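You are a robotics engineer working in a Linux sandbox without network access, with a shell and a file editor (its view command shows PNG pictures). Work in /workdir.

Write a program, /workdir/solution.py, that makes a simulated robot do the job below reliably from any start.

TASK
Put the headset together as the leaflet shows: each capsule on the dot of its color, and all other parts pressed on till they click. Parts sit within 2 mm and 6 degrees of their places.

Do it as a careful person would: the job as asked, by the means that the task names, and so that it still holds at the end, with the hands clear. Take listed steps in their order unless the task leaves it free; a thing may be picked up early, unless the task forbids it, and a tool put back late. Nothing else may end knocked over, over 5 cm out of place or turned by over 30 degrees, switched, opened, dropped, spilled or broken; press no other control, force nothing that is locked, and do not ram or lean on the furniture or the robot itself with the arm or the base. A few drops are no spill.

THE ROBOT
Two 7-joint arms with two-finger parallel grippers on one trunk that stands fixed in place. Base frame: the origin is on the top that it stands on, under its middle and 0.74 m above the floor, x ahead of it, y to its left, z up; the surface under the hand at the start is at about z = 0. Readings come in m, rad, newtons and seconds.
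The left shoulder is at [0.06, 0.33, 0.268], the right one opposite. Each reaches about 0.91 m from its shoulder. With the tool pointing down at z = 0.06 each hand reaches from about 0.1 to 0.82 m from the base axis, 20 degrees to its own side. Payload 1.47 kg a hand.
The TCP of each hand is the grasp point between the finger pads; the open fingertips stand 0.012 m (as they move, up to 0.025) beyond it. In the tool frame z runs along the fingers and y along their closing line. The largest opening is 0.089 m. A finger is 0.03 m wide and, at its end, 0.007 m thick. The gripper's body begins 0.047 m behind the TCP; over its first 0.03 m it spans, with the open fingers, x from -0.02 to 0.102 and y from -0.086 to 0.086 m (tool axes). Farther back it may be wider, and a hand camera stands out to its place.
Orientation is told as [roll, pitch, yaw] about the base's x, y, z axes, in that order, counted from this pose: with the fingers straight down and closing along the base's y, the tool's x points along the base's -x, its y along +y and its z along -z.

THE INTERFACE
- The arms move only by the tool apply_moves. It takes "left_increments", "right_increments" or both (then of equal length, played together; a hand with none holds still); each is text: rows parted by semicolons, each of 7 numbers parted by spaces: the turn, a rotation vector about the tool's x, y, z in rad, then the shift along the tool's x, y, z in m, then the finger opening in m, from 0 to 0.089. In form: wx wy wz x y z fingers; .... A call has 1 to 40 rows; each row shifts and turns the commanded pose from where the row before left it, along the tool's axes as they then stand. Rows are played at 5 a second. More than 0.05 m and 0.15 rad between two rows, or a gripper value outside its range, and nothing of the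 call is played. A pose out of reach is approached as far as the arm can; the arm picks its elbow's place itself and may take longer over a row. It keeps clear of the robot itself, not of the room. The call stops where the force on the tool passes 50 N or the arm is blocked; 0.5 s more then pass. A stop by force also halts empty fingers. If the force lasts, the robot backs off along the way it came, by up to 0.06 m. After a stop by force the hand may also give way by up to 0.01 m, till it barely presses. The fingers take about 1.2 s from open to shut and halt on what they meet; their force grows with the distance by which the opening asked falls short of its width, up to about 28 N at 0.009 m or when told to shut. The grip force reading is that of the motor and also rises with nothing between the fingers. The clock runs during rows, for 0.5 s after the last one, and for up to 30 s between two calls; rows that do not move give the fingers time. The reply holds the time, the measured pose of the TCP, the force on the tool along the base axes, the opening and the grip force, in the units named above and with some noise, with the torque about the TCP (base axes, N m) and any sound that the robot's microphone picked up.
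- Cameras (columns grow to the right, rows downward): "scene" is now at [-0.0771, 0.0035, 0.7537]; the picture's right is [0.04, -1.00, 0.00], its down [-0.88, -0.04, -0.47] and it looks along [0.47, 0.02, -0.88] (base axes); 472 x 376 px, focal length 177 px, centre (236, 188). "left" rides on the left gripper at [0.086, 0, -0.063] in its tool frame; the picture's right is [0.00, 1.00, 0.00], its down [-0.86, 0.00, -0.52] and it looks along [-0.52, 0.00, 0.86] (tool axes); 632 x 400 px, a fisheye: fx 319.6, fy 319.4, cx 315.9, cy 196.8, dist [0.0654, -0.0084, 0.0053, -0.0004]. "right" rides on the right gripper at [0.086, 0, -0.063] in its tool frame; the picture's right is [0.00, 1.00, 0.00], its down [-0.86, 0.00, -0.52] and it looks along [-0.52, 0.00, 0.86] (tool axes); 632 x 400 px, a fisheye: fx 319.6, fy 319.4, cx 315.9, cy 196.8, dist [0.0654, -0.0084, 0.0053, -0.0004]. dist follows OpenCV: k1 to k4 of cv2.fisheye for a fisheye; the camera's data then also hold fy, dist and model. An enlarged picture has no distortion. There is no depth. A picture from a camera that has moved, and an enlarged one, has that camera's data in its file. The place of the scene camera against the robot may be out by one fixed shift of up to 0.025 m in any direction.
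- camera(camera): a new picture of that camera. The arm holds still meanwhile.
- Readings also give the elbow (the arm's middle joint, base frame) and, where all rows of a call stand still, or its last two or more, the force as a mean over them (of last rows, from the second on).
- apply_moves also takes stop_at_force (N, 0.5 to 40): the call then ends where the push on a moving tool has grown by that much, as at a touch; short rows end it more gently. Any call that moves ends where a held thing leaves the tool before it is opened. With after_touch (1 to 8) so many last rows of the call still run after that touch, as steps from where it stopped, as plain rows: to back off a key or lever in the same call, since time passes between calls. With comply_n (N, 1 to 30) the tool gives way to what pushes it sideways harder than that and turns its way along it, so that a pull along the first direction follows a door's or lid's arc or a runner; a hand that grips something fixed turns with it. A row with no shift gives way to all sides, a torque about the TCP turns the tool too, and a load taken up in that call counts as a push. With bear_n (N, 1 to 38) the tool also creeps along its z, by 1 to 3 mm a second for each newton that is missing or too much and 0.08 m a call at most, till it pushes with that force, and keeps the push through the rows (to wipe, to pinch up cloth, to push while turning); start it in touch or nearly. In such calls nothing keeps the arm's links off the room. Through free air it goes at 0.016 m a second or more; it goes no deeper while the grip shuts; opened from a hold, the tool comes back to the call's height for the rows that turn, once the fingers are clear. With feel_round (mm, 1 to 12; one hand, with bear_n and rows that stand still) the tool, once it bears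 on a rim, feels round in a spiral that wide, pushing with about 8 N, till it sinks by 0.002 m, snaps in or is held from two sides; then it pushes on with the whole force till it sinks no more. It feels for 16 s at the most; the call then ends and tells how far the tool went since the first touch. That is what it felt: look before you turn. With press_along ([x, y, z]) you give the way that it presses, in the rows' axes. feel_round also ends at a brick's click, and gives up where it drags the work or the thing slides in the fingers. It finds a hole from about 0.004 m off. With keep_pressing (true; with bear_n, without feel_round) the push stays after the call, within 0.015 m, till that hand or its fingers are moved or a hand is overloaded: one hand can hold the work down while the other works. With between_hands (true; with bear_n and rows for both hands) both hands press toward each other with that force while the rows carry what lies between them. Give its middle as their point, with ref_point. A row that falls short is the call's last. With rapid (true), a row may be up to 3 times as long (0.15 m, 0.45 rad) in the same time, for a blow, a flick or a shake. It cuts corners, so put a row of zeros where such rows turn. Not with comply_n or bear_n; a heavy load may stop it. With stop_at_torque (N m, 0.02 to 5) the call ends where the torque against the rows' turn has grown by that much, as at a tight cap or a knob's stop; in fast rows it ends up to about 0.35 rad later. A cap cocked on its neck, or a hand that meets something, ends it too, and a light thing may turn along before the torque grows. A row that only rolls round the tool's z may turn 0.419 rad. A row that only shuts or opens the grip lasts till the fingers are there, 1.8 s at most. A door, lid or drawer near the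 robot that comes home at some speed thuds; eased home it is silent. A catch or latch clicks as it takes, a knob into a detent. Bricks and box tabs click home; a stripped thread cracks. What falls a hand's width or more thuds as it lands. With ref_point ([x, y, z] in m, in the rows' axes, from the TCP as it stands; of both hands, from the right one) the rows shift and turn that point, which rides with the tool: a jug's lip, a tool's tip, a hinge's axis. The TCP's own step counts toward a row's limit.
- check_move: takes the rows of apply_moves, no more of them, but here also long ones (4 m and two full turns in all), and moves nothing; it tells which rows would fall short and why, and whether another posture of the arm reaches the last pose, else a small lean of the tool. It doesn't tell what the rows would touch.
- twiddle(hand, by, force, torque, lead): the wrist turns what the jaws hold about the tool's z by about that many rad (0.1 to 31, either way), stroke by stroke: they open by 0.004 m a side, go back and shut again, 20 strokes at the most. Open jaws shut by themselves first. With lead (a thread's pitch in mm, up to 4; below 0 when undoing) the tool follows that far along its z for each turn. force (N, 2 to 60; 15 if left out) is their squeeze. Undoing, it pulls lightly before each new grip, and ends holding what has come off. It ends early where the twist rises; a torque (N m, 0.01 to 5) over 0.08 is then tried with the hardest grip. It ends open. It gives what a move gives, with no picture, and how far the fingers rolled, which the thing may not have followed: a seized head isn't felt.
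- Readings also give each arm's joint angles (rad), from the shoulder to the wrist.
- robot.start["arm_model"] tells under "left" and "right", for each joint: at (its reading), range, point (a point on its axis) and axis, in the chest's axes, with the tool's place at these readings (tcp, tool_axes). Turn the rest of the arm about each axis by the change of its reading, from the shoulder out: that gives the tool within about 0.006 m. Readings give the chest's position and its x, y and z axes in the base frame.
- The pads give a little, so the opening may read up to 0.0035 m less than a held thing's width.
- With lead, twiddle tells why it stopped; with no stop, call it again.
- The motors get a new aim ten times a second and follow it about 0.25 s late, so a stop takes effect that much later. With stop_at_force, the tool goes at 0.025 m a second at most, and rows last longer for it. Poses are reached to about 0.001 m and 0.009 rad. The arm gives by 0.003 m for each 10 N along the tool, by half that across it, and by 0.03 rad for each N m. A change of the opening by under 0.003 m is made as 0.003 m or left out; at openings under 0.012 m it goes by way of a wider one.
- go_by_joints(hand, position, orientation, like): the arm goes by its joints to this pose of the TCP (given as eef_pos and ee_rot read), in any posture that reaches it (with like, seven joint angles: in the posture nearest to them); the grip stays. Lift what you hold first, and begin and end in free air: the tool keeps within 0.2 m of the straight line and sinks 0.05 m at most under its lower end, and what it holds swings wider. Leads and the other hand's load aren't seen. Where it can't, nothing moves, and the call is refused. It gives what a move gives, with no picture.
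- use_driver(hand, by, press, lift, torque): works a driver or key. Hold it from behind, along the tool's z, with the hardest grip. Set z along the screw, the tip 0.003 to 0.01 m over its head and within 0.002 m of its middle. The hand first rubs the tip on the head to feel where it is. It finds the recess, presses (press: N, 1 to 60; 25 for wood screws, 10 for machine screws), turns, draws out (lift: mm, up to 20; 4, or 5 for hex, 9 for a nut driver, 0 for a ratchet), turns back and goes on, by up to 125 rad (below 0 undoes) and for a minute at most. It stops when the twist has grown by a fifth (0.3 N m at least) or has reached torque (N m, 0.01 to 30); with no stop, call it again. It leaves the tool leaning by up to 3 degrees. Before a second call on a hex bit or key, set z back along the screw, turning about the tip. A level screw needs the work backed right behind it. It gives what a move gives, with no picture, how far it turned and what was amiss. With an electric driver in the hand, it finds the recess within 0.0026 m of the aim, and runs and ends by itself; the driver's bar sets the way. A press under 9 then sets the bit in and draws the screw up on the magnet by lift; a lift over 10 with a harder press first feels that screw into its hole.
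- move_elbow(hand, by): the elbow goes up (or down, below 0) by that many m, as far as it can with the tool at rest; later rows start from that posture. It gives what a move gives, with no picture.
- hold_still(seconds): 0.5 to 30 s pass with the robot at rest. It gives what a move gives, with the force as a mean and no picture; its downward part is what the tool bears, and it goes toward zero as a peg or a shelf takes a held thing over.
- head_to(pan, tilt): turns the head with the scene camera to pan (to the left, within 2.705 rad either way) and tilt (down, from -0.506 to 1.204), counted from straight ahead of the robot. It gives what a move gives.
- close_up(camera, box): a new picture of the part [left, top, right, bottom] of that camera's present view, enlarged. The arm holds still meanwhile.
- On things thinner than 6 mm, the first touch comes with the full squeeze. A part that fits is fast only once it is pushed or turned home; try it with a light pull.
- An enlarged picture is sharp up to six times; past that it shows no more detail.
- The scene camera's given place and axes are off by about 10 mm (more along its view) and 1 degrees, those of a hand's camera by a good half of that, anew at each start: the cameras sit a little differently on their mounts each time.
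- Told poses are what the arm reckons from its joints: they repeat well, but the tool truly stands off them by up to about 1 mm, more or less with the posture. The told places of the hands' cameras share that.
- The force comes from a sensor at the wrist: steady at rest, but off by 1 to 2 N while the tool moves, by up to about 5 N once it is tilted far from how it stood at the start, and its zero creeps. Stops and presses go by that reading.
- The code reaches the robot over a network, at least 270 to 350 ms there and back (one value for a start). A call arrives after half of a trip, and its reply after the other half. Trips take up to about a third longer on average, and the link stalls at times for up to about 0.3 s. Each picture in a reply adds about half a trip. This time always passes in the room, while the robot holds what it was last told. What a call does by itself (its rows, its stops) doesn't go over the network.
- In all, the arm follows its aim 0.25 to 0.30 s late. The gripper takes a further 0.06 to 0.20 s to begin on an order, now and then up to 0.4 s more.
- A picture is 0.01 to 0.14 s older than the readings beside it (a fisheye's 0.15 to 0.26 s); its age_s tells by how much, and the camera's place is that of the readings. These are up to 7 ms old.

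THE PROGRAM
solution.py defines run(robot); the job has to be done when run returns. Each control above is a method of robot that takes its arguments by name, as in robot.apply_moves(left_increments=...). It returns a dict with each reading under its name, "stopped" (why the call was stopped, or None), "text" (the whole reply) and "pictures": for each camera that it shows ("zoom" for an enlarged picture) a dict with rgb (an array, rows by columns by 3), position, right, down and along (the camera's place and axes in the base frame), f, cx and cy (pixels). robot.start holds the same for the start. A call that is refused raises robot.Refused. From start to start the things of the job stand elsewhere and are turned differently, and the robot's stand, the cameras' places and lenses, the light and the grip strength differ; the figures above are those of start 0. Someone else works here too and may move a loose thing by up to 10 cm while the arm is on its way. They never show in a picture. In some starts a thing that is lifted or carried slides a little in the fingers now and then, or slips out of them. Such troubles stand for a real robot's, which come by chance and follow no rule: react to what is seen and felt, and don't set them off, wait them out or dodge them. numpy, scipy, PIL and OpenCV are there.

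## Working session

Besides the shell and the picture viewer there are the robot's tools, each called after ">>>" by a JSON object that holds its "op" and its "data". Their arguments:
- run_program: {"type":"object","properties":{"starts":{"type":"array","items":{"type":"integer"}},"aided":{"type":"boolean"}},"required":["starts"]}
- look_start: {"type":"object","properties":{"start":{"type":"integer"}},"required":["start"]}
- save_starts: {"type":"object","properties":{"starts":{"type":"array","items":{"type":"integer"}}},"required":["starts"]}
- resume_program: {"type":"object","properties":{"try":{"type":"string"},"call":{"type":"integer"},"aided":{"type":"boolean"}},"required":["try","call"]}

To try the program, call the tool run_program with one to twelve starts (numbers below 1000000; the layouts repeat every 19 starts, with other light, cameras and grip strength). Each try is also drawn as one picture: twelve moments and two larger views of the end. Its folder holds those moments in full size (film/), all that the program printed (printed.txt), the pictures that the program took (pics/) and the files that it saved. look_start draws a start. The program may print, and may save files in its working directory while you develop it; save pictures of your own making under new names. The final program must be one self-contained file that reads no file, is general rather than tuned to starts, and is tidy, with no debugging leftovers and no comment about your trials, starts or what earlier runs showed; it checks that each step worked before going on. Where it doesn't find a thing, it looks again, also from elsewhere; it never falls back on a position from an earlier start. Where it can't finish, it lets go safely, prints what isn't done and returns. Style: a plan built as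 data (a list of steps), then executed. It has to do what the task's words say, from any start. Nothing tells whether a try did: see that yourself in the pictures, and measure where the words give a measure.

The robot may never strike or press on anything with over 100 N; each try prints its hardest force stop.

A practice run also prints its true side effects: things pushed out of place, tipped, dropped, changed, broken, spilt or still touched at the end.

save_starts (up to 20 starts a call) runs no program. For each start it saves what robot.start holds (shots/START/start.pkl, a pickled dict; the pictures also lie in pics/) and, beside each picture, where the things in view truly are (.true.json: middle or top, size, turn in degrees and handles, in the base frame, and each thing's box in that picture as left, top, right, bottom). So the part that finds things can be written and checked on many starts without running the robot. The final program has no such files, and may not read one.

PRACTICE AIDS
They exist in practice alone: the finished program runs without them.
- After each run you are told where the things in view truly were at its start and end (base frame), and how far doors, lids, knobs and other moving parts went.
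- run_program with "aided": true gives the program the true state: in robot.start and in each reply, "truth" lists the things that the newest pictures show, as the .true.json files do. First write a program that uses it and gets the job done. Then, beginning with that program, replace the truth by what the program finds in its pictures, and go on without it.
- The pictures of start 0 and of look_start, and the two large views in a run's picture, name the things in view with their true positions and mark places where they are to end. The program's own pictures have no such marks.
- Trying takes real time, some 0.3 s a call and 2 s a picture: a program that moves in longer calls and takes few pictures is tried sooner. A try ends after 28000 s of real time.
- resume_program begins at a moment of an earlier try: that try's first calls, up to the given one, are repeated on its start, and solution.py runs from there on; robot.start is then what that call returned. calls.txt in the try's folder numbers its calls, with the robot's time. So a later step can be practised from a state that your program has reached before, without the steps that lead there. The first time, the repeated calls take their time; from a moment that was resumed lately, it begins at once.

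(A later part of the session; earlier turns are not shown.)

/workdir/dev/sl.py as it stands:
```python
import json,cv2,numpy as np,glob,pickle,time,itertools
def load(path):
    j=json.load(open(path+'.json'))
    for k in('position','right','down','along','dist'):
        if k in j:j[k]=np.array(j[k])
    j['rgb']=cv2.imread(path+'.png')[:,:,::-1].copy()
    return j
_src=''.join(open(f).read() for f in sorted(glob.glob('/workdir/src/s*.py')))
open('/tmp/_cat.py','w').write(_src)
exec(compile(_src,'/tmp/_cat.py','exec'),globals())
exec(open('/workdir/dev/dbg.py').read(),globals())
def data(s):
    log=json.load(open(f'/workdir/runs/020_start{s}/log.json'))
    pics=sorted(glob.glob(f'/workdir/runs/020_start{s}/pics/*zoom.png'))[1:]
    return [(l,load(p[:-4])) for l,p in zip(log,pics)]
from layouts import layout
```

```bash
cd /workdir; cat src/s8_work.py src/s9_plan.py dev/debug.py dev/fake.py
```

```text
# ----------------------------------------------------------------------------
# The work
# ----------------------------------------------------------------------------

EASY, AWKWARD = 3.0, 8.0


class Job:
    def __init__(self, robot, plan):
        self.robot, self.plan, self.done = robot, plan, set()
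        self.bench, self.survey, self.frame = Bench(robot), None, None

    def left_to_do(self):
        return [step for step in self.plan if step not in self.done]

    def get_bearings(self, _):
        bench, views = self.bench, []
        for hand in bench.hands:
            hand.calibrate()
            views.append(View(straightened(hand.lens), hand.first_pose * hand.camera))
        bench.room = Room(self.robot.start["pictures"]["scene"], bench.hands, views)
        middle = Pose(np.mean([hand.first_pose.p for hand in bench.hands], axis=0) * [0.8, 0.8, 0])
        self.frame = bench.frame = Frame(middle)
        bench.things = [self.frame, *(Thing(step.kind, middle) for step in self.plan if step.kind)]
        self.survey = Survey(bench)

    def lay_out_frame(self, _):
        """Moves the frame only if a seat on it could not be worked at where it lies."""
        if self.frame_cost(self.frame.pose) > AWKWARD:
            self.shift(self.frame, self.frame_cost)

    def mount(self, step):
        if step not in self.frame.parts:
            self.place(self.fetch(step), step)
        self.press(step)

    def withdraw(self, _):
        for hand in self.bench.hands:
            if hand.pose.p[2] < 200:
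                hand.asked = WIDEST
                rest = hand.polar(hand.bearing(hand.pose.p), 360, 280)
                if not self.bench.travel(hand, rest):
                    hand.rise(80)

    def take_stock(self):
        """Gets both hands empty and off the table, and finds whatever is missing."""
        for hand in self.bench.hands:
            if hand.pose.p[2] < 68:
                if not hand.load and hand.opening - hand.asked > 1:
                    hand.set_fingers(hand.opening + 8)
                hand.rise(90 - hand.pose.p[2])
            if hand.load:
                self.put_down(hand, hand.load_pose if self.frame.found else hand.load.pose)
        if self.survey:
            self.survey.find_all()

    def let_go(self):
        """Lowers whatever is held till it rests, and lifts the hands away."""
        for hand in self.bench.hands:
            if hand.load:
                hand.sink(hand.grip.place.p[2] - 2, 4, stride=3)
                self.release(hand)
            hand.rise(max(0, 150 - hand.pose.p[2]))

    # Choosing how

    def seat_costs(self, step, part, frame_pose, posts):
        """What it costs to seat the part, for each hand and grip."""
        seat = frame_pose * self.frame.seat(step)
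        if self.bench.room.clearance(part.posts(seat)) < 4:
            return []
        return [Way(cheapest(self.bench.ways(hand, grip, part, seat, posts, slack=6)), hand, grip, seat)
                for hand in self.bench.hands for grip in grips(part.kind.holds[:1])]

    def frame_cost(self, pose):
        """What the most awkward of the remaining parts would cost with the frame at this pose."""
        cost = 0
        for step in self.left_to_do():
            if step.kind and cost < np.inf:
                cost = max(cost, cheapest(self.seat_costs(step, Thing(step.kind, pose), pose, np.zeros((0, 4)))))
        return cost

    def fetch(self, step):
        """Gets a hand to hold a part for the step, in a grip in which it can seat it."""
        bench, frame = self.bench, self.frame
        seat = frame.pose * frame.seat(step)
        part = min((thing for thing in bench.loose() if thing.kind is step.kind),
                   key=lambda thing: np.linalg.norm(thing.pose.p - seat.p))
        if cheapest(self.seat_costs(step, part, frame.pose, frame.posts())) > AWKWARD + 2:
            self.shift(frame, self.frame_cost)
        for other in bench.loose():
            gap = footprint_gap(part.posts(frame.pose * frame.seat(step)), other.posts())
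            if other not in (frame, part) and (gap < 6 or gap < 20 and cheapest(
                    self.seat_costs(step, part, frame.pose, bench.posts(part))) > AWKWARD + 2):
                self.shift(other, lambda pose: 0)
        seatings = self.seat_costs(step, part, frame.pose, bench.posts(part))

        def picks(pose):
            return [way._replace(cost=way.cost + seating.cost - cheapest(seatings))
                    for seating in seatings if seating.cost < np.inf
                    for way in bench.ways(seating.hand, seating.grip, part, pose, bench.posts(part))]

        if cheapest(picks(part.pose)) > AWKWARD:
            self.shift(part, lambda pose: cheapest(picks(pose)))
        return self.pick(part, picks(part.pose))

    def shift(self, thing, cost_there):
        """Moves a thing to a free place nearby from where the work is easy."""
        bench, posts, plans = self.bench, self.bench.posts(thing), []
        picks = sorted((bench.ways(hand, grip, thing, thing.pose, posts) for hand in bench.hands
                        for grip in grips(thing.kind.holds[1:], (0, -0.26, -0.52))), key=cheapest)
        places = ((pose, cost_there(pose)) for pose in bench.free_places(thing, thing.pose))
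        for pose, cost in itertools.islice(((pose, cost) for pose, cost in places if cost < EASY), 30):
            for ways in filter(None, picks[:5]):
                put = cheapest(bench.ways(ways[0].hand, ways[0].grip, thing, pose, posts))
                plans.append((cheapest(ways) + put + cost + np.linalg.norm(pose.p - thing.pose.p) / 150, ways, pose))
        cost, ways, pose = min(plans, key=lambda plan: plan[0], default=(np.inf, None, None))
        if cost == np.inf:
            raise Setback(f"there is no way to shift the {thing.kind.name}")
        self.put_down(self.pick(thing, ways), pose)

    # Handling

    def pick(self, thing, ways):
        """Looks at the thing from close by, grips it, measures how it is held, and lifts it."""
        _, hand, grip, pose = self.bench.approach(ways)
        hold, name = grip.hold, thing.kind.name
        hand.set_fingers(hold.width + 14)
        fit = thing.measure(hand.look(), pose, 12, hold.at)
        if fit.quality < 0.45:
            thing.found = False
            thing.mistaken.append(pose.p)
            self.bench.shun(hand, pose * grip.place)
            raise Setback(f"the {name} is not where it was")
        thing.pose, goal = fit.pose, fit.pose * grip.place
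        if self.bench.cost(hand, goal, hold.width + 14, self.bench.posts(thing)) == np.inf:
            raise Setback(f"the {name} needs another grip")
        hand.move(goal.shifted(UP * 32))
        if hand.sink(goal.p[2], 5, stride=4):
            self.bench.shun(hand, goal)
            raise Setback(f"the fingers met something by the {name}")
        hand.set_fingers(hold.squeeze)
        hand.set_fingers(hold.squeeze)
        fit = thing.measure(hand.look(), thing.pose, 4, hold.at)
        if fit.quality < 0.35 or abs(hand.opening - hold.width) > 7:
            hand.set_fingers(hold.width + 14)
            self.bench.shun(hand, goal)
            raise Setback(f"the grip on the {name} is not right")
        hand.load, hand.grip = thing, grip._replace(place=fit.pose.inverse() * hand.pose, quality=fit.quality)
        hand.rise(HOVER)
        return hand

    def release(self, hand):
        hand.load = None
        hand.set_fingers(hand.grip.hold.width + 6)
        hand.rise(HOVER)

    def put_down(self, hand, near):
        bench, thing = self.bench, hand.load
        way = bench.approach([
            way._replace(cost=way.cost + np.linalg.norm(pose.p - near.p) / 20 + abs(wrap(pose.yaw - near.yaw)) * 4)
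            for pose in itertools.islice(bench.free_places(thing, near), 30)
            for way in bench.ways(hand, hand.grip, thing, pose, bench.posts(), slack=6)])
        goal = way.pose * hand.grip.place
        hand.sink(goal.p[2] - 1, 4, stride=2.5)
        if hand.load_pose.p[2] > 12:
            bench.shun(hand, goal)
            raise Setback(f"something lies where the {thing.kind.name} was to go")
        thing.pose = way.pose
        self.release(hand)

    def held_pose(self, hand, view):
        """Where the picture shows the held part, which may droop a little about the pads."""
        part, pivot = hand.load, Pose(hand.load.kind.mounting.pivot)
        match = Match((view, part.shape.around(pivot.p, 200)), axes=turn(UP * hand.pose.yaw))
        guess, long = hand.load_pose * pivot, part.kind.lever > 0
        fit = match.locate(guess, [0, 0, 0, 0, 0.2 * long, 0], [2, 2, 0, 0, 0.05 * long, 0.03 * long], 0.6, 1)
        if (np.linalg.norm(fit.pose.p - guess.p) > 1.0 or fit.pose.tilt > 0.15
                or fit.quality < 0.6 * hand.grip.quality):
            raise Setback(f"the {part.kind.name} has slid in the fingers")
        return fit.pose * pivot.inverse()

    def inspect(self, view, seat):
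        """Measures where the frame lies, and checks the part that was last put on this seat."""
        frame = self.frame
        fit = frame.measure(view, frame.pose, 10, frame.seats[seat])
        if fit.quality < 0.4:
            frame.found = False
            raise Setback("the frame is not where it was")
        frame.pose = fit.pose
        for step, part in [item for item in frame.parts.items() if item[0].seat == seat][-1:]:
            if not part.clicked:
                self.check_part(view, step, part)

    def check_part(self, view, step, part):
        seat = self.frame.pose * self.frame.seat(step)
        view.blockers.append((FRAME.shape, self.frame.pose))
        fit = part.measure(view, seat.shifted(UP * bool(step.kind.mounting.forces)), 4)
        view.blockers.pop()
        if fit.quality < 0.35 or math.hypot(*(fit.pose.p - seat.p)[:2]) > 2.5:
            part.pose, part.found = Pose.level(seat.p * [1, 1, 0]), False
            self.frame.note(step, None)
            self.done.discard(step)
            raise Setback(f"the {part.kind.name} is not on the {step.seat}")

    def place(self, hand, step):
        """Lowers the held part onto its seat, and lets go if it went down as far as it should."""
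        bench, frame, part, mounting = self.bench, self.frame, hand.load, step.kind.mounting
        for nudge in (0, 0, 0.9, -0.9):
            seat = frame.pose * frame.seat(step)
            way = bench.approach(bench.ways(hand, hand.grip, part, seat, bench.posts(), slack=6), ahead=30)
            view = hand.look()
            held = self.held_pose(hand, view)
            view.blockers.append((part.shape, held))
            self.inspect(view, step.seat)
            local = frame.measure(view, frame.pose, 1, frame.seats[step.seat], part.own_posts[0, 2] + 6).pose
            target = local * frame.seat(step) * seat.inverse() * way.pose
            goal = target * Pose.level([*held.p[:2], hand.load_pose.p[2]], held.yaw).inverse() * hand.pose
            goal = Pose.level(goal.p + nudge * radial(goal.yaw), goal.yaw)
            hand.line_up(goal.shifted(UP * mounting.lead))
            hand.sink(goal.p[2] + 0.8 * bool(mounting.forces), 4)
            if self.height_of_load(hand) - target.p[2] < mounting.play:
                frame.note(step, part)
                self.release(hand)
                return
            hand.rise(HOVER)
        bench.shun(hand, goal)
        raise Setback(f"the {part.kind.name} does not go onto the {step.seat}")

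    def height_of_load(self, hand):
        """How high the held part is; a soft one gives no touch, but rides up in its light grip."""
        hold = hand.grip.hold
        if hold.width - hold.squeeze > 5:
            return hand.load_pose.p[2]
        pose, = hand.load.match(hand.look()).search(hand.load_pose.shifted(UP * 7), [1, 1, 9, 0, 0, 0], 0.5)
        return pose.p[2]

    def press(self, step):
        """Checks the part on its seat and, if it is one that clicks, presses until it does."""
        bench, frame, part, mounting = self.bench, self.frame, self.frame.parts[step], step.kind.mounting
        seat = frame.pose * frame.seat(step)
        _, hand, grip, pose = bench.approach(
            [way for hand in bench.hands for grip in grips([mounting.press])
             for way in bench.ways(hand, grip, part, seat, bench.posts(), slack=0)], ahead=30)
        hand.set_fingers(mounting.press.squeeze)
        self.inspect(hand.look(), step.seat)
        if not mounting.forces:
            return
        goal, clicks = frame.pose * frame.seat(step) * seat.inverse() * pose * grip.place, hand.clicks
        hand.move(goal.shifted(UP * 20), goal, stride=10)
        for force in mounting.forces:
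            hand.sink(goal.p[2] - 10 - 0.5 * force, force)
            if hand.clicks > clicks:
                part.clicked = True
                frame.note(step, part)
                break
        hand.rise(HOVER)
        if not part.clicked:
            bench.shun(hand, goal)
            raise Setback(f"the {part.kind.name} has not clicked")


# ----------------------------------------------------------------------------
# The plan, in the leaflet's order
# ----------------------------------------------------------------------------

class Step:
    def __init__(self, action, kind=None, seat=None):
        self.action, self.kind, self.seat = action, kind, seat

    def __str__(self):
        return f"{self.kind.name} onto the {self.seat}" if self.kind else self.action.__name__.replace("_", " ")


PLAN = [
    Step(Job.get_bearings),
    Step(Job.lay_out_frame),
    Step(Job.mount, BLUE_CAPSULE, "blue dot"),
    Step(Job.mount, RED_CAPSULE, "red dot"),
    Step(Job.mount, GRILLE, "blue dot"),
    Step(Job.mount, GRILLE, "red dot"),
    Step(Job.mount, CUSHION, "blue dot"),
    Step(Job.mount, CUSHION, "red dot"),
    Step(Job.mount, BOOM, "peg"),
    Step(Job.mount, FOAM, "pin"),
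    Step(Job.withdraw),
]
TRIES_PER_STEP = 8


def run(robot):
    job, tries = Job(robot, PLAN), dict.fromkeys(PLAN, 0)
    while job.left_to_do() and tries[job.left_to_do()[0]] < TRIES_PER_STEP:
        step = job.left_to_do()[0]
        tries[step] += 1
        try:
            job.take_stock()
            step.action(job, step)
            job.done.add(step)
            print("done:", step)
        except (Setback, robot.Refused) as setback:
            print(f"setback at {step}: {setback}")
    if job.left_to_do():
        print("not done:", "; ".join(map(str, job.left_to_do())))
        with contextlib.suppress(Setback, robot.Refused):
            job.let_go()


# ---- development only ----
import time as _time, json as _json
np.set_printoptions(precision=1, suppress=True)
_log = open("log.txt", "w"); _n = itertools.count(); _state = {"clock": 0, "calls": 0, "view": -1}
_print = print
def print(*a):
    _log.write(f"[{_state['clock']:.0f}s c{_state['calls']}] " + " ".join(map(str, a)) + "\n"); _log.flush()
    if a and not str(a[0]).startswith((" ", "done")): _print(f"[c{_state['calls']}]", *a)
def _P(p): return f"{p.p} y{p.yaw:.2f}" + (f" t{p.tilt:.2f}" if p.tilt > 0.01 else "")
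def _wrap(cls, name, before=None, after=None):
    f = getattr(cls, name)
    def g(*a, **k):
        if before: before(*a, **k)
        r = f(*a, **k)
        if after: after(r, *a, **k)
        return r
    g.__name__ = name
    setattr(cls, name, g)
_views = {}
def _pic(r, hand, box=0):
    _state["view"] += 1; r.number = _state["view"]
    _views[r.number] = dict(place=[r.place.p.tolist(), r.place.R.tolist()], hand=[hand.pose.p.tolist(), hand.pose.R.tolist()], opening=hand.opening, side=hand.side, fits=[])
    print(f"   picture {r.number} {hand.side} {_P(hand.pose)} open {hand.opening:.1f}")
_wrap(Hand, "look", after=_pic)
def _note(view, name, fit, extra=""):
    if hasattr(view, "number"):
        _views[view.number]["fits"].append([name, fit.pose.p.tolist(), fit.pose.R.tolist(), fit.quality])
        _json.dump(_views, open("views.json", "w"))
def _meas(r, t, view, guess, reach, at=(0, 0), radius=250):
    if reach != 5:
        _note(view, t.kind.name, r)
        print(f"    fit {t.kind.name} r{reach}/{radius} q{r.quality:.2f}/{r.count} {_P(r.pose)} moved {np.linalg.norm(r.pose([*at[:2], 0]) - guess([*at[:2], 0])):.1f}")
_measure = Thing.measure
_wrap(Thing, "measure", after=_meas)
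def _ref(r, m, pose, freedom, *a):
    if len(m.sights) == 1 and freedom[0] == 2:
        _note(m.sights[0][0], "load", r); print(f"    load q{r.quality:.2f}/{r.count} shift {(r.pose.p - pose.p) @ m.axes} tilt {r.pose.tilt:.2f}")
_wrap(Match, "refine", after=_ref)
_wrap(Job, "height_of_load", after=lambda r, j, h: print(f"   height {r:.1f} (by hand {h.load_pose.p[2]:.1f})"))
_wrap(Hand, "sink", after=lambda r, h, z, force, **k: print(f"   sink {force} N -> {r} at {h.pose.p[2] - z:.1f} {h.pose.p} clicks {h.clicks} F{h.reading('ft_force')}"))
_wrap(Hand, "line_up", after=lambda r, h, goal: print(f"   lined up {h.pose.p - goal.p}"))
_wrap(Hand, "can_follow", after=lambda r, h, goals: r or print(f"   cannot follow {h.side}", _P(goals[-1]), len(goals), _state.get("check", "")[:200]))
_wrap(Hand, "calibrate", after=lambda r, h: print(f"   camera {h.side} {h.camera.p}"))
_wrap(Bench, "approach", after=lambda r, *a, **k: print(f"  approach {r.hand.side} cost {r.cost:.1f} {_P(r.pose * r.grip.place)} twist {r.hand.twist(r.pose * r.grip.place):.1f}"))
_wrap(Bench, "paths", after=lambda r, b, h, goal: r or print(f"   no path {h.side} {_P(h.pose)} -> {_P(goal)}"))
_wrap(Job, "shift", before=lambda j, t, c: print(f"shift {t.kind.name} from {_P(t.pose)}"))
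_wrap(Job, "pick", before=lambda j, t, w: print(f" pick {t.kind.name} {_P(t.pose)}"))
_wrap(Job, "place", before=lambda j, h, s: print(f" place {s}"))
_wrap(Job, "press", before=lambda j, s: print(f" press {s}"))
_wrap(Job, "put_down", before=lambda j, h, n: print(f" put down {h.load.kind.name} near {_P(n)}"))
def _adopt(r, s, view, t, guesses, least):
    if t.found:
        f = _measure(t, view, t.pose, 1); _note(view, t.kind.name, f); print(f"    {'kept' if least < .5 else 'found'} {t.kind.name} q{f.quality:.2f} {_P(t.pose)}")
    elif least < .5: print(f"    lost {t.kind.name}")
_wrap(Survey, "adopt", after=_adopt)
_wrap(Survey, "study", after=lambda r, s, v: print("  missing:", [t.kind.name for t in s.bench.loose() if not t.found]))
class _Robot:
    def __init__(s, r): s.r, s.start, s.Refused = r, r.start, r.Refused
    def __getattr__(s, name):
        def call(**k):
            _state["calls"] += 1
            reply = getattr(s.r, name)(**k)
            _state["clock"] = reply.get("clock", _state["clock"])
            if name == "check_move": _state["check"] = reply["text"]
            if name == "apply_moves" and (reply.get("heard") or reply["stopped"] and "stop_at_force" not in k or "left" in str(reply["stopped"])):
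                print("    !", str(reply["stopped"]).split("; the comm")[0][15:], "| heard", reply.get("heard"))
            return reply
        return call
_run = run
def run(robot):
    t = _time.time(); _run(_Robot(robot)); print(f"end: {_state['clock']:.0f} s, {_state['view'] + 1} pictures, real {_time.time() - t:.0f} s, cpu {_time.process_time():.0f}")
"""Planning-only dry run: exact kinematics, vision replaced by truth."""
import sys, os
from c5 import *
import sl
G=sl.__dict__
rooms=pickle.load(open('/workdir/dev/rooms.pkl','rb'))
class Fake:
    class Refused(Exception): pass
    def __init__(s,n):
        s.start=pickle.load(open(f'/workdir/shots/{n}/start.pkl','rb')); s.state=dict(s.start); s.rows=0; s.calls=0
    def check_move(s,**k):
        t=list(k.values())[0].split(';'); assert len(t)<=40,len(t)
        return {'text':'every row is in reach'}
    def apply_moves(s,**k):
        key=[x for x in k if 'incr' in x][0]; side=key.split('_')[0]; st=s.state=dict(s.state); s.calls+=1
        P=Pose(np.array(st[side+'_eef_pos']),Rotation.from_euler('xyz',st[side+'_ee_rot']).as_matrix())
        for row in k[key].split(';'):
            v=np.array(row.split(),float); s.rows+=1
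            assert np.linalg.norm(v[:3])<.15 and np.linalg.norm(v[3:6])<.05
            P=P*Pose(TOOL_AXES@v[3:6],turn(TOOL_AXES@v[:3]))
        st[side+'_eef_pos']=P.p; st[side+'_ee_rot']=Rotation.from_matrix(P.R).as_euler('xyz'); st[side+'_width']=v[6]
        h=[h for h in JOB.bench.hands if h.side==side][0]
        if v[6]*1000<WID[0] and 'grip' in WID: st[side+'_width']=WID[0]/1000
        j=list(st[side+'_joint angles']); j[6]=h.twist(Pose(P.p*1000,P.R))*h.wrist_sense; st[side+'_joint angles']=j
        st['stopped']=None; st['heard']='snap' if k.get('stop_at_force',0)>8 else None
        return st
WID=[0]
def go(n,verbose=False):
    global JOB
    T=truth(n); log=[]
    Hand.calibrate=lambda h:None
    G['find_leaflet']=lambda *a:Pose(*rooms[n][:2])
    class V:
        def __init__(s,h): s.place=h.pose*h.camera; s.blockers=[]
    Hand.look=lambda h,box=0:V(h)
    Thing.measure=lambda t,v,g,*a,**k:Fit(g,0.8,100)
    Thing.has_its_colour=Frame.has_its_colour=lambda *a:True
    Job.held_pose=lambda j,h,v:h.load_pose; Job.height_of_load=lambda j,h:h.load_pose.p[2]
    left=[(k,p) for k,p in T if 'leaf' not in k]; tiles_=[0]
    def study(s,v):
        tiles_[0]+=1
        s.bench.frame.seats.update({'blue dot':CUPS[0],'red dot':CUPS[1]})
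        c=s.shown(v.place)
        for t in s.bench.loose():
            for k,p in list(left):
                if not t.found and all(w in k for w in t.kind.name.split()) and c[np.linalg.norm(s.spots-p.p,axis=1).argmin()]>0.3:
                    t.pose,t.found=p,True; left.remove((k,p))
    Survey.study=study
    def wrapf(cls,name,b=None,a=None):
        f=ORIG.setdefault((cls,name),getattr(cls,name))
        def g(*x,**k):
            if b:b(*x,**k)
            r=f(*x,**k)
            if a:a(r,*x,**k)
            return r
        g.__name__=name; setattr(cls,name,g)
    def init(r,j,*a):
        global JOB; JOB=j
    wrapf(Job,'__init__',a=init)
    wrapf(Job,'shift',b=lambda j,t,c:log.append(f'SHIFT {t.kind.name}'),a=lambda r,j,t,c:log.append(f'->{t.pose.p[:2].round()}'))
    def ap(r,*a,**k):
        WID[:]=[r.grip.hold.width,'grip']; log.append(f'{r.hand.side[0]}{r.cost:.1f}'+('*' if r.grip.lean else ''))
    wrapf(Bench,'approach',a=ap)
    wrapf(Bench,'paths',a=lambda r,b,h,g:r or log.append(f'[nopath {h.side[0]} {h.pose.p.round()} {g.p.round()} y{g.yaw:.1f}]' if 'V' in os.environ else 'x'))
    wrapf(Job,'fetch',b=lambda j,s:log.append('|'))
    G['print']=lambda *a:None if a[0]=='done:' else log.append('\n   '+' '.join(map(str,a))+'\n')
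    r=Fake(n); t=time.time(); run(r)
    print(n,f'tiles {tiles_[0]} calls {r.calls} rows {r.rows} cpu {time.time()-t:.0f}:',*log,flush=True)
ORIG={}
if __name__=='__main__':
    for n in map(int,sys.argv[1:]): go(n)
```

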